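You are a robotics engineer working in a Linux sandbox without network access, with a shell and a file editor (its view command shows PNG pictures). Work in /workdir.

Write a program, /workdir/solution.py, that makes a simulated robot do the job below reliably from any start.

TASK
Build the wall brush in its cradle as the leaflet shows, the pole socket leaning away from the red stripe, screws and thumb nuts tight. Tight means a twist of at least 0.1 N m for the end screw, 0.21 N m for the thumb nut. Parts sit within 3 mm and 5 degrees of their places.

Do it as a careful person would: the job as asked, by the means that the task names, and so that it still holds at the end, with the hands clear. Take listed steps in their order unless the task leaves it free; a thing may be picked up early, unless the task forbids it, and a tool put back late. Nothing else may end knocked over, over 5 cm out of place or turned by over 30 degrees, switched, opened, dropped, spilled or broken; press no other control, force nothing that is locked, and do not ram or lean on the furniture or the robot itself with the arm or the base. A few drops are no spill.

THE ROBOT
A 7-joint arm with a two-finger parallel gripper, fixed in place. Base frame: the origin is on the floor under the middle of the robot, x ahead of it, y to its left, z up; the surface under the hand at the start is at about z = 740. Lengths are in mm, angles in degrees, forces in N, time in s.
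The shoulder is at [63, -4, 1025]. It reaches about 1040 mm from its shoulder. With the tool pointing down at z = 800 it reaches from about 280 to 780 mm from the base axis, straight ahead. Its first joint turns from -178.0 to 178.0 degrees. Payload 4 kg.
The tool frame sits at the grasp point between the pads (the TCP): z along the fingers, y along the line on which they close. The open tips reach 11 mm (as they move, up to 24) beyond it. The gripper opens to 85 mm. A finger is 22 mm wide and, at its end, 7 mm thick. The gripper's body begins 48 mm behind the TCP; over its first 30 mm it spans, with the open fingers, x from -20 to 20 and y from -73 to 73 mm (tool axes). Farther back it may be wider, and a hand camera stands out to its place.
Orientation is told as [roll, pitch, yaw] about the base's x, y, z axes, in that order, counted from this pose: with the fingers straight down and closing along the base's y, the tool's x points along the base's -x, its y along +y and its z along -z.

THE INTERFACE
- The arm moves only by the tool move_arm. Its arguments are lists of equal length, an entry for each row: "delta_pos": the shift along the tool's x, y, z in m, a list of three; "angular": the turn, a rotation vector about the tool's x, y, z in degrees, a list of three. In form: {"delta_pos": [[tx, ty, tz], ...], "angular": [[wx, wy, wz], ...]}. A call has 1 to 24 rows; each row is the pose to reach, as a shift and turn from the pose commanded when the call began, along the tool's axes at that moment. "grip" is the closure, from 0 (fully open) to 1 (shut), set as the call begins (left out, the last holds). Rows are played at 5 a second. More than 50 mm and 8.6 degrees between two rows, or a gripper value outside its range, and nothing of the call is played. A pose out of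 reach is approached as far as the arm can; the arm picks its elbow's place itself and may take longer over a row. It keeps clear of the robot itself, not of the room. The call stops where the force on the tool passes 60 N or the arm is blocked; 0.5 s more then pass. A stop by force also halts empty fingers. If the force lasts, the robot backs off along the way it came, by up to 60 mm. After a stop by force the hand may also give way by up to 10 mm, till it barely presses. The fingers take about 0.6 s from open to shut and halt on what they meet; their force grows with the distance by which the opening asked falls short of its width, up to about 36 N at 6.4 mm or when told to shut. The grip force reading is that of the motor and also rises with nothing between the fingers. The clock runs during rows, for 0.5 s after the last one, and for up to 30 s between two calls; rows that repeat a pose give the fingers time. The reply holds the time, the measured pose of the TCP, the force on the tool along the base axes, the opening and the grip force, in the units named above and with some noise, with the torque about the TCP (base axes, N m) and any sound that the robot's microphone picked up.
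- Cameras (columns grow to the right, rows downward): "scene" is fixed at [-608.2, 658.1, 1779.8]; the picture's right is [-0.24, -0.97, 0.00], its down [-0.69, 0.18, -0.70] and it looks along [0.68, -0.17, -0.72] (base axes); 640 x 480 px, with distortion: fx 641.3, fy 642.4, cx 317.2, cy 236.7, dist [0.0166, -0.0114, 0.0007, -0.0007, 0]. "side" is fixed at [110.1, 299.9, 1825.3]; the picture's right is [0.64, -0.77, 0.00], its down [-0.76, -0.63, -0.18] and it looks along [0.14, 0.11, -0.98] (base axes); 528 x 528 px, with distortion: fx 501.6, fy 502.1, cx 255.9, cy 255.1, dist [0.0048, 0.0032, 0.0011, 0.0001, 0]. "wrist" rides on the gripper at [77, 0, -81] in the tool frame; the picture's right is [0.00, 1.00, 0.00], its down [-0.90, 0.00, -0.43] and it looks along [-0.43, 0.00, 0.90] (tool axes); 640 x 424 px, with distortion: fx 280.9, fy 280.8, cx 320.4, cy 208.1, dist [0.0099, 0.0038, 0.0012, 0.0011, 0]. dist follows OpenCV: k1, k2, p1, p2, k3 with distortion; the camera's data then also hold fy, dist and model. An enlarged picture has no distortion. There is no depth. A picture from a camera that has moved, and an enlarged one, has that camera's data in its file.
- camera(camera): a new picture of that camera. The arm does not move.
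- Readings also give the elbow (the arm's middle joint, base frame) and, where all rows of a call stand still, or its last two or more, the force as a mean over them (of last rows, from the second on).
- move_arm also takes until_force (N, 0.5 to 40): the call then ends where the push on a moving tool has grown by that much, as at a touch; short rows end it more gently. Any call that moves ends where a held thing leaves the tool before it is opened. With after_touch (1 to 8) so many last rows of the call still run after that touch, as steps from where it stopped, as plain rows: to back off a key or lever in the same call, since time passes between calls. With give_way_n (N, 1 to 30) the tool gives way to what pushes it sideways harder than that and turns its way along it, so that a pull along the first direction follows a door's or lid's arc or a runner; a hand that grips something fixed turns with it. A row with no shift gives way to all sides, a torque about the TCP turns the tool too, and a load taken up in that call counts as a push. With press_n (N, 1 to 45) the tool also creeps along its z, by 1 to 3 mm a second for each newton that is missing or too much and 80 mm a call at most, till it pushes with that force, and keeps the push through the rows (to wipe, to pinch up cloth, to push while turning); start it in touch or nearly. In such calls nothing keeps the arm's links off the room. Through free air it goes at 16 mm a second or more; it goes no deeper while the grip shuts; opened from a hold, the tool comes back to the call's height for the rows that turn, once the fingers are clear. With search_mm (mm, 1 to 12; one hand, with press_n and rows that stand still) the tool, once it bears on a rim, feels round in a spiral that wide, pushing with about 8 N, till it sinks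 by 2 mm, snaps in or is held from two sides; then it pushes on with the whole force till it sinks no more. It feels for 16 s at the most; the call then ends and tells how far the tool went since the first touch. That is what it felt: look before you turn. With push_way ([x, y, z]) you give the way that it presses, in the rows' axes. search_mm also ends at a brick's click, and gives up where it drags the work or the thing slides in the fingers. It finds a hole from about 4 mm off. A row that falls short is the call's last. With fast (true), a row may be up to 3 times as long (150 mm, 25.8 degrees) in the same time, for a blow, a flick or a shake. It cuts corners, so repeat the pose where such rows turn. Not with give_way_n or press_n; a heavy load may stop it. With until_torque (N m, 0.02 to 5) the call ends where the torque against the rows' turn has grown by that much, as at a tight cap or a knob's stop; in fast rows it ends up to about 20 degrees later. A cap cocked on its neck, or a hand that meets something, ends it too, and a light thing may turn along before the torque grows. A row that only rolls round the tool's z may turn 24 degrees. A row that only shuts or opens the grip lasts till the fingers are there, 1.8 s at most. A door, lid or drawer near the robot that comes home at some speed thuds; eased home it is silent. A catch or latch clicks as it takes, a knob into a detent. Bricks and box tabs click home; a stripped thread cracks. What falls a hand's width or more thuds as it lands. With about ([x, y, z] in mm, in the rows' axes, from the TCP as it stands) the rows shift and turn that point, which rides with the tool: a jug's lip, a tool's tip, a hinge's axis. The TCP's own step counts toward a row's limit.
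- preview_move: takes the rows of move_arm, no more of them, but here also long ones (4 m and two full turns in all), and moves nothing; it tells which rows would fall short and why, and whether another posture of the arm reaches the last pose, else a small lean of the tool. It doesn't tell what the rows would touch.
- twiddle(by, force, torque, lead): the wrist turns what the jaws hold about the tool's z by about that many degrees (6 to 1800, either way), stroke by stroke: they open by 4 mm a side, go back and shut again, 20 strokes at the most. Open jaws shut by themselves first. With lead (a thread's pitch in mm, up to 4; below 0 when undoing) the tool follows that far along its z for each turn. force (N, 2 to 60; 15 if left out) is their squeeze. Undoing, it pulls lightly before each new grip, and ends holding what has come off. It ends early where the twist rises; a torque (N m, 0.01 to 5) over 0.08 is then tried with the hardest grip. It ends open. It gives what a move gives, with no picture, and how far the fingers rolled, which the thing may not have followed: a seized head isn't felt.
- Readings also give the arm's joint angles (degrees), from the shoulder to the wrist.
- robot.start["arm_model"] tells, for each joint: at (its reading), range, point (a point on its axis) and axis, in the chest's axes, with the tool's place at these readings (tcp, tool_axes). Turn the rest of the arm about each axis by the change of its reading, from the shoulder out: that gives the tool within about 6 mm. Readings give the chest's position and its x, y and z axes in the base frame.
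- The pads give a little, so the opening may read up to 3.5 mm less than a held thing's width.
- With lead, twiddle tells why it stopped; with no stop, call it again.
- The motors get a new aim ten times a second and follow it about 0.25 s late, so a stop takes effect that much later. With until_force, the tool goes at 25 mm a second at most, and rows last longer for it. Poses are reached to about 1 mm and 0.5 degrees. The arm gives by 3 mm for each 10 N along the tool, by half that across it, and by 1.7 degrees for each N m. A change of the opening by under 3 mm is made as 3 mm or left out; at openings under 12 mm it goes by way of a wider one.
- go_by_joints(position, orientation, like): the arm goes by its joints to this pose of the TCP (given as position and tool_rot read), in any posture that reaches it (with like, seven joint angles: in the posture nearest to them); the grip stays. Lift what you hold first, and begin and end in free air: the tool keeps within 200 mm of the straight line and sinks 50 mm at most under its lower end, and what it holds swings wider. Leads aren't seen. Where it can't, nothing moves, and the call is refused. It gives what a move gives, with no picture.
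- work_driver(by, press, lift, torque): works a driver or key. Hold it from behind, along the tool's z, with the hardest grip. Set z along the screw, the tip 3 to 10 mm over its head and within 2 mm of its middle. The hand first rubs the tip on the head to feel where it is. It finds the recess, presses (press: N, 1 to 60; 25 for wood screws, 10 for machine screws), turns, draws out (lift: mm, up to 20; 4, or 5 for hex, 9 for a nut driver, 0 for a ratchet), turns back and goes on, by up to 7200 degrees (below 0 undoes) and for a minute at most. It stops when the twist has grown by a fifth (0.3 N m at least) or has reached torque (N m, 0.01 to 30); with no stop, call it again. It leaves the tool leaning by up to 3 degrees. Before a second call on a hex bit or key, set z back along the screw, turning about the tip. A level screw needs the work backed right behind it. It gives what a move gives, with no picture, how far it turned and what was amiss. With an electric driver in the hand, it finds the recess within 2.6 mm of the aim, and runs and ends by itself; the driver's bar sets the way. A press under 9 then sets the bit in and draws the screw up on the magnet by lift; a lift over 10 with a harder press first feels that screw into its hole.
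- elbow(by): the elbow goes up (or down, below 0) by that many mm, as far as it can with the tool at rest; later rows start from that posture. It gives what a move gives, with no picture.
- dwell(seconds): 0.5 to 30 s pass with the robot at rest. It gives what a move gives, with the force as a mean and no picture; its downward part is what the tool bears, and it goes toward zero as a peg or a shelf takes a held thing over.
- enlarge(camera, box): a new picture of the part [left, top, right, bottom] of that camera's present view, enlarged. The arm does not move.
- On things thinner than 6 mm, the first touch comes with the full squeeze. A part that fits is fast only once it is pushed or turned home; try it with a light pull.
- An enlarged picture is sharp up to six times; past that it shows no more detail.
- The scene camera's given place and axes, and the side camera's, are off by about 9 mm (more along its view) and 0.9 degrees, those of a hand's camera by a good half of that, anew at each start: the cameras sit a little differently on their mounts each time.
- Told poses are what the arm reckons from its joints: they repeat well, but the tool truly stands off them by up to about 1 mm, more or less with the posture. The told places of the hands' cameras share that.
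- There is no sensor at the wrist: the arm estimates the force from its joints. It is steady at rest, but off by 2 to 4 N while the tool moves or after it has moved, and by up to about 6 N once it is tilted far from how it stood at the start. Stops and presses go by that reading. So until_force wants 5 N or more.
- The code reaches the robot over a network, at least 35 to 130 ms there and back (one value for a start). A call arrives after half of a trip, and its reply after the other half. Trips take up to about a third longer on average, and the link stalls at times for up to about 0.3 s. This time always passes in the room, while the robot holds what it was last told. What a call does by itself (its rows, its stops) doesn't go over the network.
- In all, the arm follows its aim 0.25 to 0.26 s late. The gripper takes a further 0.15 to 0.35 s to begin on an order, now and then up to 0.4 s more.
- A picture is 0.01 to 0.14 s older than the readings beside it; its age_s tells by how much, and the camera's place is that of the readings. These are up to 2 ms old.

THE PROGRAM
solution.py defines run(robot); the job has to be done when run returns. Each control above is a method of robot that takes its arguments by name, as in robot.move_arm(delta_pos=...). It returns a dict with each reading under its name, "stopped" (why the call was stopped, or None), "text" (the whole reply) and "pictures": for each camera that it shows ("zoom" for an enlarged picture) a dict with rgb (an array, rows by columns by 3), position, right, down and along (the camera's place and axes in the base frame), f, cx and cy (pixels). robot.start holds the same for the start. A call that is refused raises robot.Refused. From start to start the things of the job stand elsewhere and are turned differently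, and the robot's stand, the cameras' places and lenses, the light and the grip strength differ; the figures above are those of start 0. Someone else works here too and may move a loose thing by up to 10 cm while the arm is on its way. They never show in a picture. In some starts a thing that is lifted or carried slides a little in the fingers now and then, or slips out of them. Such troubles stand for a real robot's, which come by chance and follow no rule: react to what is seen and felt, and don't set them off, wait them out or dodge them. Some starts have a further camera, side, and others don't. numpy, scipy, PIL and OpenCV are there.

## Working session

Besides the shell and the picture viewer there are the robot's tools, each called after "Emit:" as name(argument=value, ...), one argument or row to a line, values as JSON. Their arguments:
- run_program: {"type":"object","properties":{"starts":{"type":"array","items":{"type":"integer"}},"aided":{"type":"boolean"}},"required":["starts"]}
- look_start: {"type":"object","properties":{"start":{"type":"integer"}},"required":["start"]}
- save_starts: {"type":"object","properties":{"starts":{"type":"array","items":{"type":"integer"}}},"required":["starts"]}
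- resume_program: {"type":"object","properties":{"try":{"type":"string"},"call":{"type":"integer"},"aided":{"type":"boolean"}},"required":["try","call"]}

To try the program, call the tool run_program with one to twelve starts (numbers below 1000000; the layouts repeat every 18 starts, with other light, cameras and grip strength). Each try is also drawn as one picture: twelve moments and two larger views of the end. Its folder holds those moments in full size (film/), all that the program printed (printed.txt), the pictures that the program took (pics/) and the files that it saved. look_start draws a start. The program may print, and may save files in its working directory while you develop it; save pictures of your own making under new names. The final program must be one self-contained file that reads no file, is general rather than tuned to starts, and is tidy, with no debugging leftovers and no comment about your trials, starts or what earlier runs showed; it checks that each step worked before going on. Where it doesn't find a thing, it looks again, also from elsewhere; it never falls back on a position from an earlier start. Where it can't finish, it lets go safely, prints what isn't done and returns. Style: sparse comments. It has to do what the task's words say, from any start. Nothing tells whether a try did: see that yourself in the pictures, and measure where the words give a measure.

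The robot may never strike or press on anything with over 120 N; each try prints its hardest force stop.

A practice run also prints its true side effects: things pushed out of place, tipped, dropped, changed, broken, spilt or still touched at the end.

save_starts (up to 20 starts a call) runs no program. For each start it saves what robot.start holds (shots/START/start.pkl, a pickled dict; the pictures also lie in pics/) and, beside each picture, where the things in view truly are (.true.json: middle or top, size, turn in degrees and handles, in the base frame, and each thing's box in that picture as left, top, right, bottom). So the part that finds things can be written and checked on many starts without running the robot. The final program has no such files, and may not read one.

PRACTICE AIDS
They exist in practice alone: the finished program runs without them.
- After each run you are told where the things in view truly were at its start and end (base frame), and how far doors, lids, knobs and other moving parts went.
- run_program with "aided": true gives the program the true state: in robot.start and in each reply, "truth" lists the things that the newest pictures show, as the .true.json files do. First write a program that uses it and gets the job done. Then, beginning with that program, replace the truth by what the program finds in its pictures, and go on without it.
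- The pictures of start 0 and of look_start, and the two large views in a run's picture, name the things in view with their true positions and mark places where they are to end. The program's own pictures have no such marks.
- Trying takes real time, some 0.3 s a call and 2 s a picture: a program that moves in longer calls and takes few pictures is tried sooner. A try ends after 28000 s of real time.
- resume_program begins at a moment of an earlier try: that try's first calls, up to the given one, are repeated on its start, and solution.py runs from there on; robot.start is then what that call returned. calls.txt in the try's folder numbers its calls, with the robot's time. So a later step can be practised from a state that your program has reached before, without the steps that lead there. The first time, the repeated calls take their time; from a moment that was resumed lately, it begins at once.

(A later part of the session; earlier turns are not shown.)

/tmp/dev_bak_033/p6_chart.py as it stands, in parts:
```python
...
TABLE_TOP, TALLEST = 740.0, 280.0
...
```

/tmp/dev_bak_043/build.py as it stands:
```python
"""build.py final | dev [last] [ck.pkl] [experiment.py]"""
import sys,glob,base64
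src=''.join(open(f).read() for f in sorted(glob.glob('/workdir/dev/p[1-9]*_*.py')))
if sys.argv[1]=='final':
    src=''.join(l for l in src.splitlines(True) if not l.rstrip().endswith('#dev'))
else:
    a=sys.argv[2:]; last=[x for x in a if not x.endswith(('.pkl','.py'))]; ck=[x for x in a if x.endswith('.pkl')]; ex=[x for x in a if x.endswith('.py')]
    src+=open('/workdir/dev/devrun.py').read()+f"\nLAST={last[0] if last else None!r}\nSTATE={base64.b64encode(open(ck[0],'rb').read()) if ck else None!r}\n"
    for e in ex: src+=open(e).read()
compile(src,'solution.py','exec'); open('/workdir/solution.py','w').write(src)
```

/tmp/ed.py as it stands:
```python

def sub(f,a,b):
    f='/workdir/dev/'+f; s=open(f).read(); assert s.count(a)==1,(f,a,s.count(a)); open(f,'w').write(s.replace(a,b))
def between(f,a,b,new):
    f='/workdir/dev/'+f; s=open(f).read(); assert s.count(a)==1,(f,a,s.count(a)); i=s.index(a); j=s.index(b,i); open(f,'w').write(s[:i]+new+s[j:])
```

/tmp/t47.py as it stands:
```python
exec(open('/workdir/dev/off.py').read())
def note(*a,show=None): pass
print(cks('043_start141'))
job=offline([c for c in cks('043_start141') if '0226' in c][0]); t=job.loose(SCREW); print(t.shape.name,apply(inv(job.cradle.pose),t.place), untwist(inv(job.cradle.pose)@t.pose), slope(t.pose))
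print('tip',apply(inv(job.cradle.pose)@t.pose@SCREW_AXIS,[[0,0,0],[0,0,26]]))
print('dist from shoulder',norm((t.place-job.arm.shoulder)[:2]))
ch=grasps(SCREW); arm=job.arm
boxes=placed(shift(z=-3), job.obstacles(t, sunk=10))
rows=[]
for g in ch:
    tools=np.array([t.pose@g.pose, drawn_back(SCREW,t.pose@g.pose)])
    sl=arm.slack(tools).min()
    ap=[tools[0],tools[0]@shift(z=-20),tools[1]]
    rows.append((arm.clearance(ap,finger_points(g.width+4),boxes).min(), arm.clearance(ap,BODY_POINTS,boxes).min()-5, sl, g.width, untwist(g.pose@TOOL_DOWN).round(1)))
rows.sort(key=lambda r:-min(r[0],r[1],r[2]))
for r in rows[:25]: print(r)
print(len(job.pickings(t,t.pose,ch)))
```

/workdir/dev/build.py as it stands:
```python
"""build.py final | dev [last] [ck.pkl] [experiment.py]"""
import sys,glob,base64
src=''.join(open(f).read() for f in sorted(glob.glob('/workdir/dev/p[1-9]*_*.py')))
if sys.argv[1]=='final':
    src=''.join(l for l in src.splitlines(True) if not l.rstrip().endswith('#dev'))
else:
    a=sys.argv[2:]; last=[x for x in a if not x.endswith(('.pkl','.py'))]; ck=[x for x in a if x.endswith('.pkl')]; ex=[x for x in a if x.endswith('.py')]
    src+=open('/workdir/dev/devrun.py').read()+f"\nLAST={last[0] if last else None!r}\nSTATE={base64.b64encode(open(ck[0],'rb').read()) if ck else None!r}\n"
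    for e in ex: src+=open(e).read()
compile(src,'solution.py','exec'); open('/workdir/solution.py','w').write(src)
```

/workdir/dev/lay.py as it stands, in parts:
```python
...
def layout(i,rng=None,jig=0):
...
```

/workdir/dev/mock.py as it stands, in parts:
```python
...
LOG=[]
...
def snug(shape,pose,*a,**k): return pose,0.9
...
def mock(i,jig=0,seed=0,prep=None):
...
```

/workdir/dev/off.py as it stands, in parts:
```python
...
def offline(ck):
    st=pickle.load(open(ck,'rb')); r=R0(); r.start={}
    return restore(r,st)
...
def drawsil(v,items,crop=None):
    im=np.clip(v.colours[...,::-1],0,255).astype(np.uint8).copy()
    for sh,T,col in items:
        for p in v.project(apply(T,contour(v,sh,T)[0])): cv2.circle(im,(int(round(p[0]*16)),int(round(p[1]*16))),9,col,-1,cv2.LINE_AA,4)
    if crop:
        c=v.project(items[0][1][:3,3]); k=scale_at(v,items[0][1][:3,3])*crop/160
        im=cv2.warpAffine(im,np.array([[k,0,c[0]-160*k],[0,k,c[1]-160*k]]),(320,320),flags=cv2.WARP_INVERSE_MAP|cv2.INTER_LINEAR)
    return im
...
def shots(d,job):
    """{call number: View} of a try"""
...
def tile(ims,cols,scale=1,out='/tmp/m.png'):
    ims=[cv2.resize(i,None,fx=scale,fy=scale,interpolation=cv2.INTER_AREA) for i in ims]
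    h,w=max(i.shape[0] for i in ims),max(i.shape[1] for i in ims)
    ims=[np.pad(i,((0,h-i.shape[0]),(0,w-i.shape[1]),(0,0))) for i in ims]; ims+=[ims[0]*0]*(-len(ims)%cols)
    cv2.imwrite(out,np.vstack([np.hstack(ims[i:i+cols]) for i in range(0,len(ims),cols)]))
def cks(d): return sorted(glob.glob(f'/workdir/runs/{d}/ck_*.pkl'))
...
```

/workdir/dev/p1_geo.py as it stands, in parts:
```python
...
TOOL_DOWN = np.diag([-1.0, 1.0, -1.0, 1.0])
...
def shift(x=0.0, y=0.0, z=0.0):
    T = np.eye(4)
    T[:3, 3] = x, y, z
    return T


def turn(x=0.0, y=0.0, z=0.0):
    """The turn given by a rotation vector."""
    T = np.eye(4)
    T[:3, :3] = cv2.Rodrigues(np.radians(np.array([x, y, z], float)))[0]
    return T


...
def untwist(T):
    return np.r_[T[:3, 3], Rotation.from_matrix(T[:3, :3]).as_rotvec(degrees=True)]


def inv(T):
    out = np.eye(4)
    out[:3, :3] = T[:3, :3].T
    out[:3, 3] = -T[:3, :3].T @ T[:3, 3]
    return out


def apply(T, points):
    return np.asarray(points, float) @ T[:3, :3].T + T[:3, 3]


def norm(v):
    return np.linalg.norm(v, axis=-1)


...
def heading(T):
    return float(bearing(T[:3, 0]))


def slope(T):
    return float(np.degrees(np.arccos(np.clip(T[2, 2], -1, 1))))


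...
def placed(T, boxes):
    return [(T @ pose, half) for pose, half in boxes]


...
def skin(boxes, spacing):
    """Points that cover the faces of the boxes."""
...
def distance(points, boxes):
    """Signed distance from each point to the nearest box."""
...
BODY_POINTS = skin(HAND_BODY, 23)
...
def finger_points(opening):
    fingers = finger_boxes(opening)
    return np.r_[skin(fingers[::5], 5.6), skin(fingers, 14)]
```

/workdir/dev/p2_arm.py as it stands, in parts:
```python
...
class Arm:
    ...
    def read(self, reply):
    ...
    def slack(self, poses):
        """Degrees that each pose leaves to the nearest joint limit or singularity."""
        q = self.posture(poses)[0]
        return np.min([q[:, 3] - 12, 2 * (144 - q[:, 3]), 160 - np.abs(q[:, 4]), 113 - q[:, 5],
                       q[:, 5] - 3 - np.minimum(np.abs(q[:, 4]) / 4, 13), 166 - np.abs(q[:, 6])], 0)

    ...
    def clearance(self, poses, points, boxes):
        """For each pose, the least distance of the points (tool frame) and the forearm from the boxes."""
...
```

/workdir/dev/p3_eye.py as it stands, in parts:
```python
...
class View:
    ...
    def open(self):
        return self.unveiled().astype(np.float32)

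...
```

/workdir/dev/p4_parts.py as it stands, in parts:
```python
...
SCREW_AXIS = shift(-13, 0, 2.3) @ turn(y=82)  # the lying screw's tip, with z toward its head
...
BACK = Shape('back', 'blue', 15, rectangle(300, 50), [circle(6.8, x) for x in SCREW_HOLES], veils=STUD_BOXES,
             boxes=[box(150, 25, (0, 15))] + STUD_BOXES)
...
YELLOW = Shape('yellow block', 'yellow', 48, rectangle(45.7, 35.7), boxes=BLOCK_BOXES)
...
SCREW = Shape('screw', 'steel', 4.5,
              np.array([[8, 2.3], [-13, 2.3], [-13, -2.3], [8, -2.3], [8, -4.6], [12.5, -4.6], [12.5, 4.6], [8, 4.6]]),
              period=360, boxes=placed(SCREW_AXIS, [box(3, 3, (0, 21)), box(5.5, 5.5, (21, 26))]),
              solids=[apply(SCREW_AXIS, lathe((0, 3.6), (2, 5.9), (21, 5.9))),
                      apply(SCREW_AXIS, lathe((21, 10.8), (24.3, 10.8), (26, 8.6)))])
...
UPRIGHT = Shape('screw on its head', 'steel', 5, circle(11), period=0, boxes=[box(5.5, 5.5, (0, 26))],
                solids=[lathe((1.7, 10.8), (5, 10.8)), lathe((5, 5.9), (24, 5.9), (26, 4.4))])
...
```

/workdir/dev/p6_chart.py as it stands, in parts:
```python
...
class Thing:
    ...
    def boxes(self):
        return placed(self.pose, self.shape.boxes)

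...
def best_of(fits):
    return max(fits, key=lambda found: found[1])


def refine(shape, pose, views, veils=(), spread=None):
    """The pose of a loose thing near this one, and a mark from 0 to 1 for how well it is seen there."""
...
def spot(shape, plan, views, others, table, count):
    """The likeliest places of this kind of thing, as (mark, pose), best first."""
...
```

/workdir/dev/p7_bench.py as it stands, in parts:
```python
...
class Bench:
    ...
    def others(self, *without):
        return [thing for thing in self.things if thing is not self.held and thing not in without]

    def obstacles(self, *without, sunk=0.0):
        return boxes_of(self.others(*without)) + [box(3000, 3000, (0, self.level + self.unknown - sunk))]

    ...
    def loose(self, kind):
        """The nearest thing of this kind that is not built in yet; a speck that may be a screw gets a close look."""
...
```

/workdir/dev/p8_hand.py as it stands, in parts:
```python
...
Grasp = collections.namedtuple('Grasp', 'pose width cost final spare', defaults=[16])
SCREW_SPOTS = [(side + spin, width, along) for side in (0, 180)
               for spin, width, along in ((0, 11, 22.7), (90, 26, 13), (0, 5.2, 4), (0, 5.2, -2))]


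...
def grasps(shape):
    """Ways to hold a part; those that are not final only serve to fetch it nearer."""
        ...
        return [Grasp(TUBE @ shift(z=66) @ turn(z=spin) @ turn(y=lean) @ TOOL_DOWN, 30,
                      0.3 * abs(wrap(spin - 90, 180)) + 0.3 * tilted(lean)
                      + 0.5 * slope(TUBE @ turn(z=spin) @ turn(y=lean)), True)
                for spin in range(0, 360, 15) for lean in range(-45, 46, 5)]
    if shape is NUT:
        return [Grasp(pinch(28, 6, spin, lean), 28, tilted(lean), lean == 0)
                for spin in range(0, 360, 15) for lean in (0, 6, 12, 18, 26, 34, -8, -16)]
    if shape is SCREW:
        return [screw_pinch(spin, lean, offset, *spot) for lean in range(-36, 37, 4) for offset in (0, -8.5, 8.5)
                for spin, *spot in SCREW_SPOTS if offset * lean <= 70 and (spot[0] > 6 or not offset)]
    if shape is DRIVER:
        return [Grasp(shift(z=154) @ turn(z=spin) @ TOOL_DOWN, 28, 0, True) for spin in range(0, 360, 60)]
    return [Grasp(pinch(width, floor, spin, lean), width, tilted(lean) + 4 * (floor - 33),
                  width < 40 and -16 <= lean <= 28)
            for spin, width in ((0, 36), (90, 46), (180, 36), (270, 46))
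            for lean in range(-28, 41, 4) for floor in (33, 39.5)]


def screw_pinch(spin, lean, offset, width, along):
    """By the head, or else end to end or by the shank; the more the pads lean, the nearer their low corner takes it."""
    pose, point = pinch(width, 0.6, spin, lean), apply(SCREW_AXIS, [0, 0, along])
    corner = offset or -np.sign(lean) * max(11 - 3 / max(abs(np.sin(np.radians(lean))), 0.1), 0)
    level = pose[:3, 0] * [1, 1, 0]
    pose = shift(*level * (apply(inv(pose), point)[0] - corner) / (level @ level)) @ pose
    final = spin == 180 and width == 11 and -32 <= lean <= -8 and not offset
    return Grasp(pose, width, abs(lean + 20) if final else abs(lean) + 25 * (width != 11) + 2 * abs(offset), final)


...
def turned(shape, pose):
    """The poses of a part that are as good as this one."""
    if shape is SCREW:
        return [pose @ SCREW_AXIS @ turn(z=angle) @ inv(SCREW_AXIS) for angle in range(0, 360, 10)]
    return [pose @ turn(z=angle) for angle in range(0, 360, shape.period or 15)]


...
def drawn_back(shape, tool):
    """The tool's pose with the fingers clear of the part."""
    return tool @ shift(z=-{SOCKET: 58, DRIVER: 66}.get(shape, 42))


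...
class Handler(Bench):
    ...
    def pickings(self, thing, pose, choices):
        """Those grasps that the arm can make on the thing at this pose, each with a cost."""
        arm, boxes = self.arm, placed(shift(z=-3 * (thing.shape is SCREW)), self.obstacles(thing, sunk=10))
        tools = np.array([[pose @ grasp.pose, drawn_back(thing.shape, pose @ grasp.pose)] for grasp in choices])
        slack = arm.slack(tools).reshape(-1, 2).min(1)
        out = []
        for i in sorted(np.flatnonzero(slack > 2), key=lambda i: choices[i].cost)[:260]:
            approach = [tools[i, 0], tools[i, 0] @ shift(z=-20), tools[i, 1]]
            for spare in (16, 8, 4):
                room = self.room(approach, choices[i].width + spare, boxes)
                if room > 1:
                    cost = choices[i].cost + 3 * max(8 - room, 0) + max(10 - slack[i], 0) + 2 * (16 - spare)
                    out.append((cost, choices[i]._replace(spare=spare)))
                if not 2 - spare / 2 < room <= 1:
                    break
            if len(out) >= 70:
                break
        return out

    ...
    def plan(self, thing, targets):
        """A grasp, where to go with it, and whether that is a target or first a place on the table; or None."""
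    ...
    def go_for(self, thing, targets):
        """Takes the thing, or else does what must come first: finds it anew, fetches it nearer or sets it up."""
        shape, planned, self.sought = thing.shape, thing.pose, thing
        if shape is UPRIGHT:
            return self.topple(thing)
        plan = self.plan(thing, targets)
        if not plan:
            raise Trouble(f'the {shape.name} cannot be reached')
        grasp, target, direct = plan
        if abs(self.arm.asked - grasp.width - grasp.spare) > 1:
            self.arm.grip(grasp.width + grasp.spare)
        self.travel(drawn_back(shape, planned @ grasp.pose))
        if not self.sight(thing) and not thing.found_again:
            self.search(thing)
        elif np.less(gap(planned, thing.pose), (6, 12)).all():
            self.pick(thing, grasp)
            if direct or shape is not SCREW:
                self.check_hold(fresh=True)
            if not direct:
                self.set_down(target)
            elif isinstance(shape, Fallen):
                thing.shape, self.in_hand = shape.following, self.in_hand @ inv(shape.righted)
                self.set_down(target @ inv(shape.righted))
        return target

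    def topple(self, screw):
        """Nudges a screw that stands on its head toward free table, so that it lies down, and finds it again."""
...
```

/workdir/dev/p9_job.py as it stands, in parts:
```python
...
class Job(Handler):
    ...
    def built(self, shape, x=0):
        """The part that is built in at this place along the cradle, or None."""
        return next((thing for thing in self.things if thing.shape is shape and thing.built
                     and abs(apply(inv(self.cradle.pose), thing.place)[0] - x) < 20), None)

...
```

```bash
cd /workdir; cat >> /tmp/t47.py <<'E'
C=inv(job.cradle.pose)
for g in [screw_pinch(0,-12,0,5.2,-2),screw_pinch(0,-12,0,5.2,4),screw_pinch(0,0,0,5.2,-2)]:
    T=t.pose@g.pose
    P=apply(T,finger_points(g.width+4))
    for b in boxes:
        d=distance(P,[b])
        if d.min()<4: print(d.min(), apply(C,b[0][:3,3]).round(1), b[1], apply(C,P[d.argmin()]).round(1), finger_points(g.width+4)[d.argmin()])
    print()
E
timeout 300 python3 /tmp/t47.py | tail -12; grep -n "def finger_points" -A22 dev/p1_geo.py; grep -n "def fingertip" -A6 dev/p1_geo.py; sed -n 1,189p dev/p6_chart.py
```

```text
(np.float32(-4.560791), np.float32(6.910095), np.float64(48.15908107936512), 5.2, array([-7.5,  0. , 25.4,  0. ,  4. ,  0. ]))
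(np.float32(-5.639038), np.float32(7.9163456), np.float64(2.682410603146071), 11, array([ 10.6,   0. ,  27.1,   0. , -20. ,   0. ]))
0
0.83950764 [ 0. -0.  1.] [165.  45.   4.] [-90.8  45.8   5.1] [-11.  -12.1  24.2]

0.10229492 [ 0. -0.  1.] [165.  45.   4.] [-87.6  40.6   5.1] [-11.  -12.1  24.2]
3.4260674 [ 1.8  1.1 56.5] [150.   25.    7.5] [-127.3   28.2   66.8] [-14.  -52.5 -38.2]

0.48358154 [ 0. -0.  1.] [165.  45.   4.] [-90.6  45.5   0.5] [-11.  -12.1  24.2]
3.023739 [ 0.9  1.  43. ] [150.  25.   6.] [-116.4   26.3   52. ] [-14.  -44.1 -27.3]
-1.0310669 [ 1.8  1.1 56.5] [150.   25.    7.5] [-123.5   22.    63. ] [-14.  -52.5 -38.2]

197:def finger_points(opening):
198-    fingers = finger_boxes(opening)
199-    return np.r_[skin(fingers[::5], 5.6), skin(fingers, 14)]
172:def fingertip(opening):
173-    """How far the tips reach beyond the TCP."""
174-    return float(np.sqrt(57.5 ** 2 - (opening / 2 - 5.7) ** 2) - 33.3)
175-
176-
177-def finger_boxes(opening):
178-    tip, out = fingertip(opening), []


# ---------------------------------------------------------------- the chart of the table

TALLEST = 280.0
SURVEYS = [(560, -90), (620, 90), (500, -90)]
STOCK = {TOOL_BLOCK: 1, DRIVER: 1, FRAME: 1, BACK: 1, SOCKET: 1, YELLOW: 1, WHITE: 2, REST: 1, BLACK: 2,
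         SCREW_BLOCK: 1, NUT: 2, SCREW: 2}
DRIVER_HOLE = shift(z=6)


class Thing:
    def __init__(self, shape, pose, built=False):
        self.shape, self.pose, self.built, self.found_again = shape, pose, built, False

    @property
    def boxes(self):
        return placed(self.pose, self.shape.boxes)

    @property
    def place(self):
        return self.pose[:3, 3]


def boxes_of(things):
    return [item for thing in things for item in thing.boxes]


def find_cradle(plan, views):
    """The red stripe that has the cradle's plate beside it."""
    def plated(pose):
        return Plan(pose @ shift(y=8), (110, 25), 4).paint(
            views, 8, lambda view: tinted(view.colours, 'dark') | tinted(view.colours, 'blue')).mean()

    found = plan.match(CRADLE, views, 3)
    found += [(score, pose @ shift(y=-68) @ turn(z=180)) for score, pose in found]
    score, pose = max(found, key=lambda item: item[0] + plated(item[1]))
    if score < 0.25:
        raise Trouble('the cradle was not seen')
    return pose


def find_leaflet(cradle, views):
    plan = Plan(cradle @ shift(y=250), (420, 150), 4)
    allowed = (np.abs(plan.xs) < 200) & (np.abs(plan.ys) < 110)[:, None]
    return plan.match(LEAFLET, views, 1, allowed, np.arange(-35, 35, 1.5))[0][1]


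def find_table(cradle, views, shoulder):
    """The outline of the table top, as far as the arm reaches."""
    plan = Plan(cradle, (750, 450), 5)
    brown = plan.paint(views, 0, lambda view: tinted(view.colours, 'table')) > 0.5
    labels = ndimage.label(ndimage.binary_closing(ndimage.binary_opening(brown), iterations=2))[0]
    largest = labels == np.bincount(labels[labels > 0], minlength=1).argmax()
    return hull(plan.points(0)[largest & (norm((plan.points(0) - shoulder)[..., :2]) < 920)])


def steepest(views, point, count=3):
    seen = [view for view in views if view.inside(view.project(point), 8)
            and not hidden(view.camera[:3, 3], point[None], view.hand())[0]]
    return sorted(seen, key=lambda view: unit(point - view.camera[:3, 3])[2])[:count]


def handle_missing(hole, views):
    """Whether the views show that no screwdriver stands in this hole."""
    handle = apply(hole, [[0, 0, z] for z in (95, 110, 125, 140)])
    red = [tinted(sample(view.colours, view.project(handle)), 'red').mean() for view in steepest(views, handle[2])]
    return bool(red) and np.mean(red) < 0.5


def socket_seen(pose, view):
    """The pixels that a socket at this pose accounts for, less those that speak against it."""
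    mask = np.zeros(view.open.shape, np.uint8)
    for solid in SOCKET_SOLIDS:
        cv2.fillConvexPoly(mask, hull(np.clip(view.project(apply(pose, solid)), -2e4, 2e4)).astype(np.int32), 1)
    return ((tinted(view.colours, 'steel') - 0.6) * view.open * mask).sum()


def best_of(fits):
    return max(fits, key=lambda found: found[1])


def refine(shape, pose, views, veils=(), spread=None):
    """The pose of a loose thing near this one, and a mark from 0 to 1 for how well it is seen there."""
    views = steepest(views, apply(pose, [0, 0, shape.top])) if views[1:] else views
    if not views:
        return pose, 0.0
    if shape is SCREW:
        cell, score = max(0.8 / scale_at(views[0], pose[:3, 3]), 0.3), 0.5
        if pose[2, 3] < TABLE_TOP + 4:
            plan = Plan(pose, (27, 21), cell)
            allowed = np.hypot(plan.xs, plan.ys[:, None]) < 7
            score, pose = plan.match(SCREW, views, 1, allowed, np.r_[-24:25:4, 156:205:4], veils=veils)[0]
            if cell > 0.4:
                return pose, score
        pose, mark = best_of(snug(SCREW, pose @ turn(z=angle), views[0], (5, 3, 0, 0, 0, 14)) for angle in (0, 180))
        return pose, min(2 * score, 1.6 * mark)
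    if shape is UPRIGHT:
        pose, mark = snug(shape, pose, views[0], (4, 4, 0, 0, 0, 0))
        return pose, (mark - 0.55) / 0.35
    wide = (9, 7, 5, 2.5, 1, 0.6)
    if isinstance(shape, Fallen):
        starts = [pose @ turn(z=angle) @ shift(y=y) for angle in range(0, shape.period or 1, 90)
                  for y in ([0] if shape.solids else [0, 5, -5])]
        return best_of(fit(shape, start, views, spread or TIPPED, wide[0 if shape.solids else 2:], veils)
                       for start in starts)
    if shape is SOCKET:
        pose = max(pose, pose @ turn(z=180), key=lambda side: sum(socket_seen(side, view) for view in views))
    if shape is FRAME or spread:
        return fit(shape, pose, views, spread or LEANING, wide, veils)
    flat = fit(shape, pose, views, veils=veils)
    if shape is BACK and flat[1] < 0.5:
        return best_of([flat, fit(shape, pose, views, LEANING, wide, veils)])
    return flat


def states(kind):
    """The ways in which this kind of part can rest on the table."""
    return {DRIVER: kind.fallen, SCREW: [UPRIGHT, SCREW]}.get(kind, [kind] + kind.fallen)


def spot(shape, plan, views, others, table, count):
    """The likeliest places of this kind of thing, as (mark, pose), best first."""
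    points = plan.points(3)
    in_the_way = [thing for thing in others if not (shape is FRAME and thing.shape in (CRADLE, REST))
                  and not (shape is REST and thing.shape is FRAME)]
    room = 2 if shape is SCREW else min(shape.radius / 2, 9)
    allowed = (inset(table, points) > -4) & (distance(points, boxes_of(in_the_way)) > room)
    found, veils = [], boxes_of(thing for thing in others if thing.built and shape is SCREW)
    for score, pose in plan.match(shape, views, count, allowed, raised=10.0 * (shape is FRAME), veils=veils):
        if score > 0.1:
            pose, share = refine(shape, pose, views, boxes_of(others))
            found.append(((score + share) / 2, pose))
    found.sort(key=lambda item: -item[0])
    return [item for i, item in enumerate(found) if all(gap(item[1], better[1])[0] > 12 for better in found[:i])]


def plan_around(shape, middle, reach):
    return Plan(shift(*middle), [reach + shape.radius] * 2, np.clip(shape.radius / 12, 1.5, 3))


def shown(shape, pose, view, veils):
    """The share of the part's contour that is in sight, with the part's tint just inside it."""
    points, normals = contour(view, shape, pose, veils)
    if len(points) < 4:
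        return 0.0
    inside = sample(view.colours, view.project(apply(pose, points)) - 2 * scale_at(view, pose[:3, 3]) * normals)
    tint = tinted(inside, shape.tint) | tinted(inside / 0.8, shape.tint)
    return tint.sum() / len(contour(view, shape, pose)[0])


def rests(shape, pose, others, level):
    """Whether a part at this pose would lie on something without sinking into it."""
    cloud = skin(placed(pose, shape.boxes), 8)
    firm = [thing for thing in others if thing.shape is not FRAME and shape not in (FRAME, BACK)]
    return (distance(cloud, boxes_of(firm)).min() > -7 and cloud[:, 2].min() > level - (2.5 if shape is NUT else 7)
            and distance(cloud, boxes_of(others) + [box(3000, 3000, (0, level))]).min() < 5)


def spot_perched(shape, middle, reach, views, others, table):
    """The likeliest places, as (mark, pose), of a part that lies on other things or leans on them."""
    boxes, twins = boxes_of(others), boxes_of(thing for thing in others if thing.shape.kind is shape.kind)
    matches, found = [], []
    for height in range(2, 88, 12):
        plan = plan_around(shape, middle + UP * height, reach)
        near = (distance(plan.points(0), boxes) < shape.radius + 15) & (inset(table, plan.points(0)) > 0)
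        matches += plan.match(shape, views, 2, near & (distance(plan.points(shape.top), twins) > 14))
    for score, pose in sorted(matches, key=lambda match: -match[0])[:5]:
        if score > 0.1:
            pose, share = refine(shape, pose, views, boxes, PERCHED)
            sure = min(shown(shape, pose, view, boxes) for view in views)
            if rests(shape, pose, others, middle[2]):
                found.append(((score + 2 * share) / 3 * min(sure / 0.8, 1) - 0.1, pose))
    return found


def spot_on_tops(view, others):
    """The likeliest places, as (score, pose), of a screw that lies on top of another thing, best first."""
    boxes, found = boxes_of(others), []
    for pose, half in boxes:
        if slope(pose) < 3 and half[:2].min() > 8:
            plan = Plan(pose @ shift(z=half[2]), half[:2] + 20, 1.2)
            points = plan.points(3)
            face = (np.abs(plan.xs) < half[0] - 2) & (np.abs(plan.ys) < half[1] - 2)[:, None]
            face &= view.inside(view.project(points), 4) & (sample(view.open, view.project(points)) > 0.9)
            face[face] = ~hidden(view.camera[:3, 3], points[face], boxes, 2.5)
            if face.sum() > 200:
                found += plan.match(SCREW, [view], 2, face, image=plan.oddity([view], face))
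    return sorted(found, key=lambda item: -item[0])
```

```bash
cd /workdir; cat > /tmp/t48.py <<'E'
exec(open('/workdir/dev/off.py').read())
def note(*a,show=None): print(*a)
d='043_start141'
job=offline([c for c in cks(d) if '0226' in c][0]); t=job.loose(SCREW); S=shots(d,job); print(list(S.files)[-12:])
print(distance(apply(t.pose @ SCREW_AXIS, [[0, 0, 24]]), job.cradle.boxes))
base=t.pose.copy()
hole=job.built(BACK).pose@shift(-136,0,15)
tilt=base@shift(-13)@turn(y=-19)@shift(13)
ims=[]
for name,pose in (('raised',shift(z=8)@base),('tilted',tilt)):
    t.pose=pose
    t0=time.time(); pl=job.plan(t,turned(SCREW, hole @ shift(z=-4) @ inv(SCREW_AXIS))); print(name,pl and (pl[0].width,pl[0].cost,pl[0].spare,untwist(pl[0].pose@TOOL_DOWN),pl[1][:3,3],pl[2]),time.time()-t0)
    for n in (226,):
        p,m=best_of(snug(SCREW, pose @ turn(z=angle), S[n], (5, 3, 0, 0, 0, 14)) for angle in (0,)); print(n,m,untwist(inv(pose)@p))
        ims.append(drawsil(S[n],[(SCREW,p,(0,255,0))],60))
tile(ims,2)
E
timeout 300 python3 /tmp/t48.py; grep -n "screw" runs/043_start141/notes.txt | cut -c1-220 | sed -n 1,40p
```

```text
[241, 245, 247, 250, 252, 256, 258, 262, 267, 270, 282, 288]
[-2.4]
plan screw None
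raised (5.2, 37, 16, array([-20.2,   0. ,  26.5,   0. , -12. ,   0. ]), array([257.5, 526.9, 740. ]), False) 9.2734694480896
226 0.3698540174849075 [-0.6  0.1  0.   0.   0.  -0.4]
plan screw None
tilted (5.2, 33, 4, array([-11.6,   0. ,  26. ,   0. ,   8. ,   0. ]), array([257.5, 526.9, 740. ]), False) 8.38895869255066
226 0.532687741616382 [ 2.1  0.   0.  -0.   0.  -1.1]
10:34 chart screw block 1 [0.82, 0.5, 0.45, 0.2] 
12:34 chart screw 1 [0.53, 0.45, 0.19, 0.18, 0.1]  
82:209 plan screw None
83:213 sight screw 0.70 [-1.1  1.2  0.  -0.  -0.  -1.8] 
84:216 pick screw 25.90 26.60 [ 0.1  0.5 -0.9] [ 0.  -0.1 -0.1  0.1  0.   0.1]
87:219 TROUBLE the screw at -136 mm it slipped from the fingers 
91:226 plan screw None
92:226 TROUBLE the screw at -136 mm the screw cannot be reached 
96:231 plan screw None
97:231 TROUBLE the screw at -136 mm the screw cannot be reached 
101:236 plan screw None
102:236 TROUBLE the screw at -136 mm the screw cannot be reached 
110:247 plan screw None
111:247 TROUBLE the screw at -136 mm the screw cannot be reached 
119:258 plan screw None
120:262 sight screw 0.53 [ 0.4  0.3  0.  -0.   0.   3.7] 
121:265 pick screw 10.90 26.50 [-0.2  0.9  1.1] [ 0.4  0.3 -0.5  0.2  0.2 -0.3]
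124:272 lower screw stopped in row 12: the force o [-1.3 -2.1  0.6] [-0.   0.1 -0.6 -0.   0.5  0.2]
125:274 plan screw (16, 16, array([ 15. ,  -0. ,  27.1,  31.3,  -0. , 177.3]))
126:282 sight screw 0.80 [-1.6 -0.   0.   0.   0.  -0.4] 
127:286 pick screw 10.20 26.50 [0.2 0.3 0.1] [ 0.1  0.2 -0.3  0.1 -0.2  0.4]
131:289 TROUBLE the screw at -136 mm it slipped from the fingers 
132:289 END ['the screw at -136 mm', 'the screw at 136 mm']
```

View /tmp/m.png

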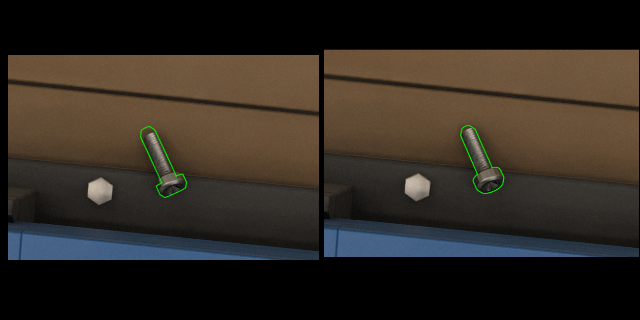

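```bash
cd /workdir; cat > /tmp/e47.py <<'E'
exec(open('/tmp/ed.py').read())
sub('p8_hand.py','''        shape, planned, self.sought = thing.shape, thing.pose, thing
        if shape is UPRIGHT:
            return self.topple(thing)
        plan = self.plan(thing, targets)
''','''        shape, self.sought = thing.shape, thing
        if shape is UPRIGHT:
            return self.topple(thing)
        if shape is SCREW and distance(apply(thing.pose @ SCREW_AXIS, [[0, 0, 24]]), self.cradle.boxes[:1])[0] < 0:
            thing.pose = thing.pose @ shift(-14.5) @ turn(y=-19) @ shift(14.5)  # its head rests on the cradle's plate
        planned, plan = thing.pose, self.plan(thing, targets)
''')
sub('p8_hand.py','''        slack = arm.slack(tools).reshape(-1, 2).min(1)
        out = []
''','''        slack = arm.slack(tools).reshape(-1, 2).min(1)
        if thing.shape is SCREW and slope(pose) > 5:
            slack *= [apply(pose @ grasp.pose, finger_points(grasp.width))[:, 2].min() > self.level for grasp in choices]
        out = []
''')
sub('p6_chart.py','''        if pose[2, 3] < TABLE_TOP + 4:''','''        if pose[2, 3] < TABLE_TOP + 4 and slope(pose) < 5:''')
E
python3 /tmp/e47.py; python3 dev/build.py dev; cat > /tmp/t48.py <<'E'
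exec(open('/workdir/dev/off.py').read())
def note(*a,show=None): print(*a)
d='043_start141'
job=offline([c for c in cks(d) if '0226' in c][0]); t=job.loose(SCREW); S=shots(d,job)
hole=job.built(BACK).pose@shift(-136,0,15)
t.pose=t.pose @ shift(-14.5) @ turn(y=-19) @ shift(14.5)
for k in range(2):
    for c,g in sorted(job.pickings(t,t.pose,grasps(SCREW)),key=lambda x:x[0])[:12]: print(round(c),g.width,g.spare,untwist(g.pose@TOOL_DOWN).round(1),apply(t.pose@g.pose,finger_points(g.width))[:,2].min())
    pl=job.plan(t,turned(SCREW, hole @ shift(z=-4) @ inv(SCREW_AXIS))); print(pl and (pl[0].width,pl[0].cost,pl[0].spare,untwist(pl[0].pose@TOOL_DOWN),pl[1][:3,3],pl[2]))
    p,m=refine(SCREW,t.pose,[S[226]]); print(m,untwist(inv(t.pose)@p),p[:3,3]); t.pose=p
E
timeout 300 python3 /tmp/t48.py
```

```text
81 5.2 4 [-9.8  0.  26.5  0.  12.   0. ] 741.289594970711
84 5.2 4 [ -9.8   0.   26.5  18.8  -0.  179. ] 741.289594970711
85 5.2 4 [-8.   0.  26.8  0.  16.   0. ] 742.8099733502925
86 5.2 4 [ -8.    0.   26.8  25.1  -0.  178.2] 742.8099733502925
88 5.2 4 [ -8.3   0.   27.   31.3  -0.  177.3] 743.2783472968172
88 5.2 4 [-8.3  0.  27.   0.  20.   0. ] 743.2783472968172
plan screw None
(5.2, 37, 4, array([-9.8,  0. , 26.5,  0. , 12. ,  0. ]), array([257.5, 526.9, 740. ]), False)
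0.8474657439717792 [ 2.1  0.   0.  -0.   0.  -0.8] [448.3 488.  745.4]
plan screw None
None
0.8475722098530935 [-0.   0.   0.  -0.  -0.  -0.1] [448.3 488.  745.4]
```

```bash
cd /workdir; sed -i 's/(0, 5.2, 4), (0, 5.2, -2))\]/(0, 5.2, 5), (0, 5.2, 2))]/' dev/p8_hand.py; python3 dev/build.py dev; timeout 300 python3 /tmp/t48.py
cat > /tmp/t49.py <<'E'
import sys; sys.argv=sys.argv[:1]
exec(open('/workdir/dev/mock.py').read())
def prep(job):
    S=[t for t in job.things if t.shape is SCREW]; C=job.cradle.pose
    S[0].shape,S[0].pose=UPRIGHT,C@shift(-60,75,0)
    S[1].pose=C@shift(-78.2,48.4,0)@turn(z=-58.7)
    def search(thing):
        LOG.append('search '+thing.shape.name)
        if thing.shape is UPRIGHT: thing.shape,thing.pose=SCREW,thing.pose@shift(0,20,0)
    job.search=search
    _lay=job.lay_back
for i in (15,): mock(i,0,prep=prep)
E
(timeout 280 python3 /tmp/t49.py &  timeout 280 python3 dev/mock.py 0 0 & timeout 280 python3 dev/mock.py 0 7 & wait)
```

```text
plan screw None
None
0.8474657439717792 [ 2.1  0.   0.  -0.   0.  -0.8] [448.3 488.  745.4]
plan screw None
None
0.8475722098530935 [-0.   0.   0.  -0.  -0.  -0.1] [448.3 488.  745.4]
7 0 [] 1264 629 14s 
    3x slack -12 in put_away>set_down>sheathe>gauge_driver>line 
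    1x slack -12 in set_down>sheathe>seat>settle>line
0 0 [] 1280 635 16s
15 0 ['the screw at -136 mm'] 284 168 18s 
    9x TROUBLE the screw at -136 mm the screw cannot be reached  
    9x search screw 
    1x slack -12 in mock>build>free_hand>recover>line 
    1x slack -17 in mock>build>free_hand>recover>line 
    1x slack -22 in mock>build>free_hand>recover>line 
    1x slack -28 in mock>build>free_hand>recover>line 
    1x slack -34 in mock>build>free_hand>recover>line
```

```bash
cd /workdir; cat > /tmp/t50.py <<'E'
exec(open('/workdir/dev/off.py').read())
def note(*a,show=None): pass
job=offline([c for c in cks('043_start141') if '0226' in c][0]); t=job.loose(SCREW); arm=job.arm
base=t.pose.copy(); C=inv(job.cradle.pose)
boxes=placed(shift(z=-3), job.obstacles(t, sunk=10))
for name,pose in (('raised',shift(z=8)@base),('tilted',base@shift(-14.5)@turn(y=-19)@shift(16.6))):
  print(name)
  rows=[]
  for spot_ in [(0,11,22.7),(180,11,22.7),(0,5.2,12),(180,5.2,12),(0,5.2,8),(180,5.2,8),(0,5.2,4),(180,5.2,4)]:
    for lean in range(-44,45,4):
      for off in (0,-8.5,8.5):
        g=screw_pinch(spot_[0],lean,off,*spot_[1:])
        tools=np.array([pose@g.pose, drawn_back(SCREW,pose@g.pose)])
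        ap=[tools[0],tools[0]@shift(z=-20),tools[1]]
        rows.append((float(arm.clearance(ap,finger_points(g.width+4),boxes).min()), float(arm.clearance(ap,BODY_POINTS,boxes).min()-5), float(arm.slack(tools).min()), float(apply(tools[0],finger_points(g.width))[:,2].min()-740), spot_,lean,off))
  rows=[r for r in rows if r[3]>0 and r[5]*r[6]<=70]
  rows.sort(key=lambda r:-min(r[0],r[1],r[2]))
  for w in (11,5.2):
    for r in [r for r in rows if r[4][1]==w][:8]: print(np.round(r[:4],1),*r[4:])
E
timeout 300 python3 /tmp/t50.py
```

```text
raised
[-3.7 17.6 33.8  8.6] (0, 11, 22.7) -8 -8.5
[-3.7 17.6  8.   8.6] (180, 11, 22.7) 8 8.5
[-5.6 16.7 26.7  8.6] (0, 11, 22.7) -12 0
[-5.6 16.7  7.4  8.6] (180, 11, 22.7) 12 0
[-5.8 11.4 40.   8.6] (0, 11, 22.7) 8 -8.5
[-5.8 11.4 15.9  8.6] (180, 11, 22.7) -8 8.5
[-5.9 17.4 14.5  8.6] (0, 11, 22.7) -16 0
[-5.9 17.4  7.   8.6] (180, 11, 22.7) 16 0
[ 6.3 20.  26.2  8.6] (0, 5.2, 4) -8 -8.5
[ 6.3 20.   7.6  8.6] (180, 5.2, 4) 8 8.5
[ 5.3 17.7 36.4  8.6] (0, 5.2, 4) -4 -8.5
[ 5.3 17.7  8.6  8.6] (180, 5.2, 4) 4 8.5
[ 5.  19.4 28.   8.6] (0, 5.2, 8) -8 -8.5
[ 5.  19.4  7.7  8.6] (180, 5.2, 8) 8 8.5
[ 4.4 20.7 17.8  8.6] (0, 5.2, 4) -12 0
[ 4.4 20.7  7.2  8.6] (180, 5.2, 4) 12 0
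tilted
[-2.4 16.1 26.2  5.5] (0, 11, 22.7) 8 -8.5
[-2.4 16.1  7.4  5.5] (180, 11, 22.7) -8 8.5
[-2.9 16.7 13.1  4.1] (0, 11, 22.7) 4 -8.5
[-2.9 16.7  7.   4.1] (180, 11, 22.7) -4 8.5
[-3.2 15.8 36.   6.9] (0, 11, 22.7) 12 -8.5
[-3.2 15.8  8.2  6.9] (180, 11, 22.7) -12 8.5
[-3.4 15.6 -2.2  5.5] (0, 11, 22.7) 0 0
[-3.4 15.6 -2.2  5.5] (180, 11, 22.7) 0 0
[ 1.9 11.2 39.2  2.5] (0, 5.2, 4) 16 -8.5
[ 1.9 11.2  9.   2.5] (180, 5.2, 4) -16 8.5
[ 1.8 11.8 29.9  1. ] (0, 5.2, 4) 12 -8.5
[ 1.8 11.8  7.8  1. ] (180, 5.2, 4) -12 8.5
[ 0.8 10.6 47.3  3.6] (0, 5.2, 4) 20 -8.5
[ 0.8 10.2 10.6  3.6] (180, 5.2, 4) -20 8.5
[ 0.6 14.9  9.3  2.1] (0, 5.2, 8) 4 0
[ 0.6 14.9  7.   2.1] (180, 5.2, 8) -4 0
```

```bash
cd /workdir; cat > /tmp/e48.py <<'E'
exec(open('/tmp/ed.py').read())
sub('p8_hand.py','''SCREW_SPOTS = [(side + spin, width, along) for side in (0, 180)
               for spin, width, along in ((0, 11, 22.7), (90, 26, 13), (0, 5.2, 5), (0, 5.2, 2))]
''','''SCREW_SPOTS = [(0, 11, 22.7), (90, 26, 13), (0, 5.2, 4)]  # spin, width and distance from the tip
''')
sub('p8_hand.py','''        return [screw_pinch(spin, lean, offset, *spot) for lean in range(-36, 37, 4) for offset in (0, -8.5, 8.5)
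                for spin, *spot in SCREW_SPOTS if offset * lean <= 70 and (spot[0] > 6 or not offset)]
''','''        return [screw_pinch(side + spin, lean, offset, *spot) for side in (0, 180) for spin, *spot in SCREW_SPOTS
                for lean in range(-36, 37, 4) for offset in (0, -8.5, 8.5) if offset * lean <= 70]
''')
sub('p8_hand.py','''    """By the head, or else end to end or by the shank; the more the pads lean, the nearer their low corner takes it."""''','''    """By the head, end to end or by the shank; the more the pads lean, the nearer their low corner takes it."""''')
sub('p8_hand.py','''            slack *= [apply(pose @ grasp.pose, finger_points(grasp.width))[:, 2].min() > self.level for grasp in choices]
''','''            slack *= [apply(pose @ way.pose, finger_points(way.width))[:, 2].min() > self.level for way in choices]
''')
E
python3 /tmp/e48.py; python3 dev/build.py dev; (timeout 300 python3 /tmp/t48.py & timeout 280 python3 /tmp/t49.py; wait)
```

```text
86 5.2 8 [-12.7   0.   26.5   0.   12.    0. ] 740.337054312891
89 5.2 8 [-12.7   0.   26.5  18.8  -0.  179. ] 740.337054312891
90 5.2 8 [-11.    0.   26.8   0.   16.    0. ] 741.826898835443
92 5.2 8 [-11.    0.   26.8  25.1  -0.  178.2] 741.826898835443
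97 5.2 8 [-9.3  0.  27.   0.  20.   0. ] 742.9409872869879
97 5.2 8 [ -9.3   0.   27.   31.3  -0.  177.3] 742.9409872869879
plan screw None
(5.2, 54.0, 8, array([-12.7,   0. ,  26.5,   0. ,  12. ,   0. ]), array([257.5, 526.9, 740. ]), False)
0.8474657439717792 [ 2.1  0.   0.  -0.   0.  -0.8] [448.3 488.  745.4]
91 5.2 8 [-12.7   0.   26.5   0.   12.    0. ] 740.9612258075957
94 5.2 8 [-12.7   0.   26.5  18.8  -0.  179. ] 740.9612258075957
94 5.2 8 [-11.    0.   26.8   0.   16.    0. ] 742.4510622990058
96 5.2 8 [-11.    0.   26.8  25.1  -0.  178.2] 742.4510622990058
106 5.2 4 [-9.3  0.  27.   0.  20.   0. ] 743.5644722615433
106 5.2 4 [ -9.3   0.   27.   31.3  -0.  177.3] 743.5644722615433
plan screw None
(5.2, 54.0, 8, array([-12.7,   0. ,  26.5,   0. ,  12. ,   0. ]), array([257.5, 526.9, 740. ]), False)
0.8475722098530935 [-0.   0.   0.  -0.  -0.  -0.1] [448.3 488.  745.4]
15 0 [] 1325 662 44s 
    1x search screw on its head 
    1x TROUBLE putting the screwdriver back no free way was found  
    3x TROUBLE recovering no free way was found  
    1x slack -9 in mock>build>free_hand>recover>line 
    1x slack -13 in mock>build>free_hand>recover>line 
    1x slack -12 in put_away>set_down>sheathe>travel>travel 
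    1x slack -10 in put_away>set_down>sheathe>travel>travel 
    3x slack -12 in put_away>set_down>sheathe>gauge_driver>line 
    1x slack -12 in set_down>sheathe>seat>settle>line 
    1x slack -12 in put_away>set_down>sheathe>seat>settle
```

```bash
cd /workdir; nproc; for i in $(seq 0 17); do echo $i; done | xargs -P 4 -I{} timeout 200 python3 dev/mock.py 0 {} 2>&1 | grep -v "gauge_driver>line" | cut -c1-200
```

```text
2
0 0 [] 1280 635 28s
2 0 [] 1290 641 36s 
    1x slack -12 in set_down>sheathe>seat>settle>line
3 0 [] 1272 635 43s 
    1x slack -12 in set_down>sheathe>seat>settle>line
4 0 [] 1237 620 19s 
    1x slack -10 in build>lay_frame>take>go_for>grip
1 0 [] 1280 645 68s
5 0 [] 1340 667 33s 
7 0 [] 1264 629 23s 
    1x slack -12 in set_down>sheathe>seat>settle>line
8 0 [] 1281 640 20s
10 0 [] 1308 651 27s
9 0 [] 1328 662 40s
6 0 ['the screw at -136 mm'] 310 177 72s 
    9x TROUBLE the screw at -136 mm the screw cannot be reached  
    9x search screw 
    1x slack -14 in mock>build>free_hand>recover>line 
    1x slack -20 in mock>build>free_hand>recover>line 
    1x slack -26 in mock>build>free_hand>recover>line
11 0 [] 1276 639 27s
13 0 ['the yellow block at 0 mm'] 109 66 13s 
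    9x TROUBLE the yellow block at 0 mm the yellow block cannot be reached  
    9x search yellow block 
    1x slack -17 in mock>build>free_hand>recover>line
14 0 [] 1263 635 28s 
    1x slack -12 in set_down>sheathe>seat>settle>line
12 0 [] 1336 670 54s 
    1x slack -13 in build>lay_frame>take>go_for>grip 
    1x slack -9 in lay_frame>take>go_for>travel>travel
16 0 [] 1303 647 35s
17 0 [] 1334 662 33s
15 0 [] 1343 672 67s 
    1x TROUBLE putting the screwdriver back no free way was found  
    3x TROUBLE recovering no free way was found  
    1x slack -9 in mock>build>free_hand>recover>line 
    1x slack -13 in mock>build>free_hand>recover>line 
    1x slack -12 in put_away>set_down>sheathe>travel>travel 
    1x slack -10 in put_away>set_down>sheathe>travel>travel 
    1x slack -12 in set_down>sheathe>seat>settle>line 
    1x slack -12 in put_away>set_down>sheathe>seat>settle
```

```bash
cd /workdir; cat dev/lay.py dev/load.py; ls /tmp/dev_bak_043
```

```text
# synthetic jobs from the saved starts (planning tests only)
exec(open('/workdir/dev/off.py').read())
from tr import things as true_things
STRIPE=[(304,446),(375,375),(456,380),(430,375),(445,375),(445,446),(370,426),(445,304),(339,410),(386,441),(375,446),(304,446),(410,340),(447,287),(410,340),(445,375),(303,437),(430,199)]
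def layout(i,rng=None,jig=0):
    s=pickle.load(open(f'/workdir/shots/{i}/start.pkl','rb')); r=R0(); r.start=s; job=Job(r)
    rng=rng or np.random.default_rng(i)
    C=shift(*STRIPE[i],740)@turn(z=-90 if i==17 else -45)@shift(y=34)
    job.cradle=Thing(CRADLE,C,True); job.unknown=0; job.things=[job.cradle,Thing(LEAFLET,C@shift(-40,228))]
    job.outline=apply(C,[[560,-200,0],[560,450,0],[-560,450,0],[-560,-200,0]])[:,:2]
    T=true_things(i); names=[t['name'] for t in T]
    for t in T:
        sh=NM.get(t['name'])
        if sh in(None,LEAFLET,DRIVER): continue
        P=shift(*t['centre'][:2],740)@turn(z=rng.uniform(0,360) if sh is SCREW else t['yaw'])
        if sh is SOCKET: P=P@shift(y=-15)
        if sh is FRAME: P=shift(z=12)@P
        job.things.append(Thing(sh,P))
    if 'screw block' not in names: job.things.append(Thing(SCREW_BLOCK,C@shift(250,-34)))
    if 'tool block' not in names:
        for k in range(200):
            P=C@shift(rng.uniform(340,420),rng.uniform(-130,0))@turn(z=rng.uniform(60,120))
            for t in T:
                if t['name']=='cross screwdriver': P[:2,3]=t['centre'][:2]
            if norm((P[:3,3]-job.arm.shoulder)[:2])<660 and distance(apply(P,skin(TOOL_BLOCK.boxes,20)),boxes_of(job.things)).min()>15: break
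        job.things.append(Thing(TOOL_BLOCK,P))
    job.things.append(Thing(DRIVER,[t for t in job.things if t.shape is TOOL_BLOCK][0].pose@shift(z=6)))
    if jig:
      for t in job.things:
        if t.shape in (SCREW,NUT,SOCKET,WHITE,BLACK,YELLOW):
          for k in range(50):
            P=shift(*rng.uniform(-jig,jig,2))@t.pose@turn(z=rng.uniform(0,360))
            c=apply(P,skin(t.shape.boxes,12))
            if distance(c,boxes_of(job.others(t))).min()>20 and inset(job.outline,c).min()>0 and 245<norm((P[:3,3]-job.arm.shoulder)[:2])<860: t.pose=P; break
    return job
def assemble(job):
    F=job.cradle.pose@shift(z=LEDGE); xs={WHITE:[-96,96],BLACK:[-48,48],YELLOW:[0]}
    for t in job.things:
        if t.shape is FRAME: t.pose,t.built=F,True
        if t.shape is BACK: t.pose,t.built=F@shift(z=12),True
        if t.shape in xs: t.pose,t.built=F@shift(xs[t.shape].pop(),0,-26),True
if __name__=='__main__':
  for i in range(18):
    job=layout(i); C=inv(job.cradle.pose)
    print(i,int(norm((job.cradle.place-job.arm.shoulder)[:2])),[(t.shape.name[:6],*apply(C,t.place)[:2].astype(int).tolist()) for t in job.things if t.shape in(SCREW,NUT,SOCKET,TOOL_BLOCK)],set(t['tilt'] for t in true_things(i) if t['name']=='end screw'))
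import sys,pickle,glob,time,re,os; sys.path.insert(0,'/workdir/dev')
for f in sorted(glob.glob('/workdir/dev/p[1-9]*_*.py')): exec(compile(open(f).read(),f,'exec'))
from mont import mont
np.set_printoptions(suppress=True,precision=2,linewidth=200)
class Rb: pass
def load(d):
    L=pickle.load(open(d+'/log.pkl','rb')); r=Rb(); r.start=L['start']; a=Arm(r); e=Eye(a)
    V=[View(e,l['pic'],camera_pose(l['pic'])@inv(e.told_mount),l['w']) for l in L['log']]
    th={}
    for v,l in zip(V,L['log']):
        v.tag=l['tag']; v.truth=l.get('truth'); v.l=l
        for t in (l.get('truth') or []):
            th.setdefault((t['name'],tuple(t['centre'])),t)
    return a,e,V,list(th.values()),L
def draw(v,items,gamma=1):
    im=np.clip(255*(v.rgb[...,::-1]/255)**gamma,0,255).astype(np.uint8).copy()
    for sh,T in items:
        for p in v.project(apply(T,sh.rim)):
            if abs(p).max()<5000: cv2.circle(im,(int(round(p[0]*16)),int(round(p[1]*16))),8,(0,255,0),-1,cv2.LINE_AA,4)
    return im
base0.py
build.py
cal0.py
cal1.npy
devrun.py
e1.py
e2.py
e3.py
e4.py
e5.py
e6.py
e7.py
e8.py
ev.sh
ev1.py
ev2.py
ex1.py
ex2.py
ex3.py
ex4.py
lay.py
lim.py
load.py
mock.py
mont.py
n.sh
off.py
p1_geo.py
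p2_arm.py
p3_eye.py
p4_parts.py
p5_fit.py
p6_chart.py
p7_bench.py
p8_hand.py
p9_job.py
sab.py
tr.py
tri.py
```

```bash
cd /tmp; rm -rf /tmp/old; cp -r /tmp/dev_bak_043 /tmp/old; sed -i 's#/workdir/dev#/tmp/old#g' /tmp/old/{load,off,lay,mock}.py; (timeout 100 python3 /tmp/old/mock.py 0 6 | cut -c1-150 | head -3 & 
cat > /tmp/t51.py <<'E'
import sys; sys.argv=sys.argv[:1]
exec(open('/workdir/dev/mock.py').read())
for i,k in ((13,YELLOW),(6,SCREW)):
    job=layout(i,np.random.default_rng(i+100),0); C=inv(job.cradle.pose)
    for t in job.things:
        if t.shape is k:
            c=apply(t.pose,skin(t.shape.boxes,8)); o=sorted((float(distance(c,u.boxes).min()),u.shape.name) for u in job.others(t))[:2]
            print(i,k.name,apply(C,t.place),heading(C@t.pose),norm((t.place-job.arm.shoulder)[:2]),o)
E
timeout 100 python3 /tmp/t51.py; wait)
```

```text
13 yellow block [-236.2  244.6    0. ] 135.0 773.0199285917538 [(-5.990692138671875, 'leaflet'), (36.15721893310547, 'white block')]
6 screw [ 351.4 -176.1    0. ] 38.6668279668008 464.34558251371357 [(16.947265625, 'tool block'), (51.37760543823242, 'screw')]
6 screw [ 287.1 -158.5    0. ] 59.544055041716575 445.86098730433906 [(21.386552810668945, 'tool block'), (51.37852478027344, 'screw')]
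6 0 ['the screw at -136 mm'] 302 174 33s 
    6x TROUBLE the screw at -136 mm the screw cannot be reached  
    6x search screw
```

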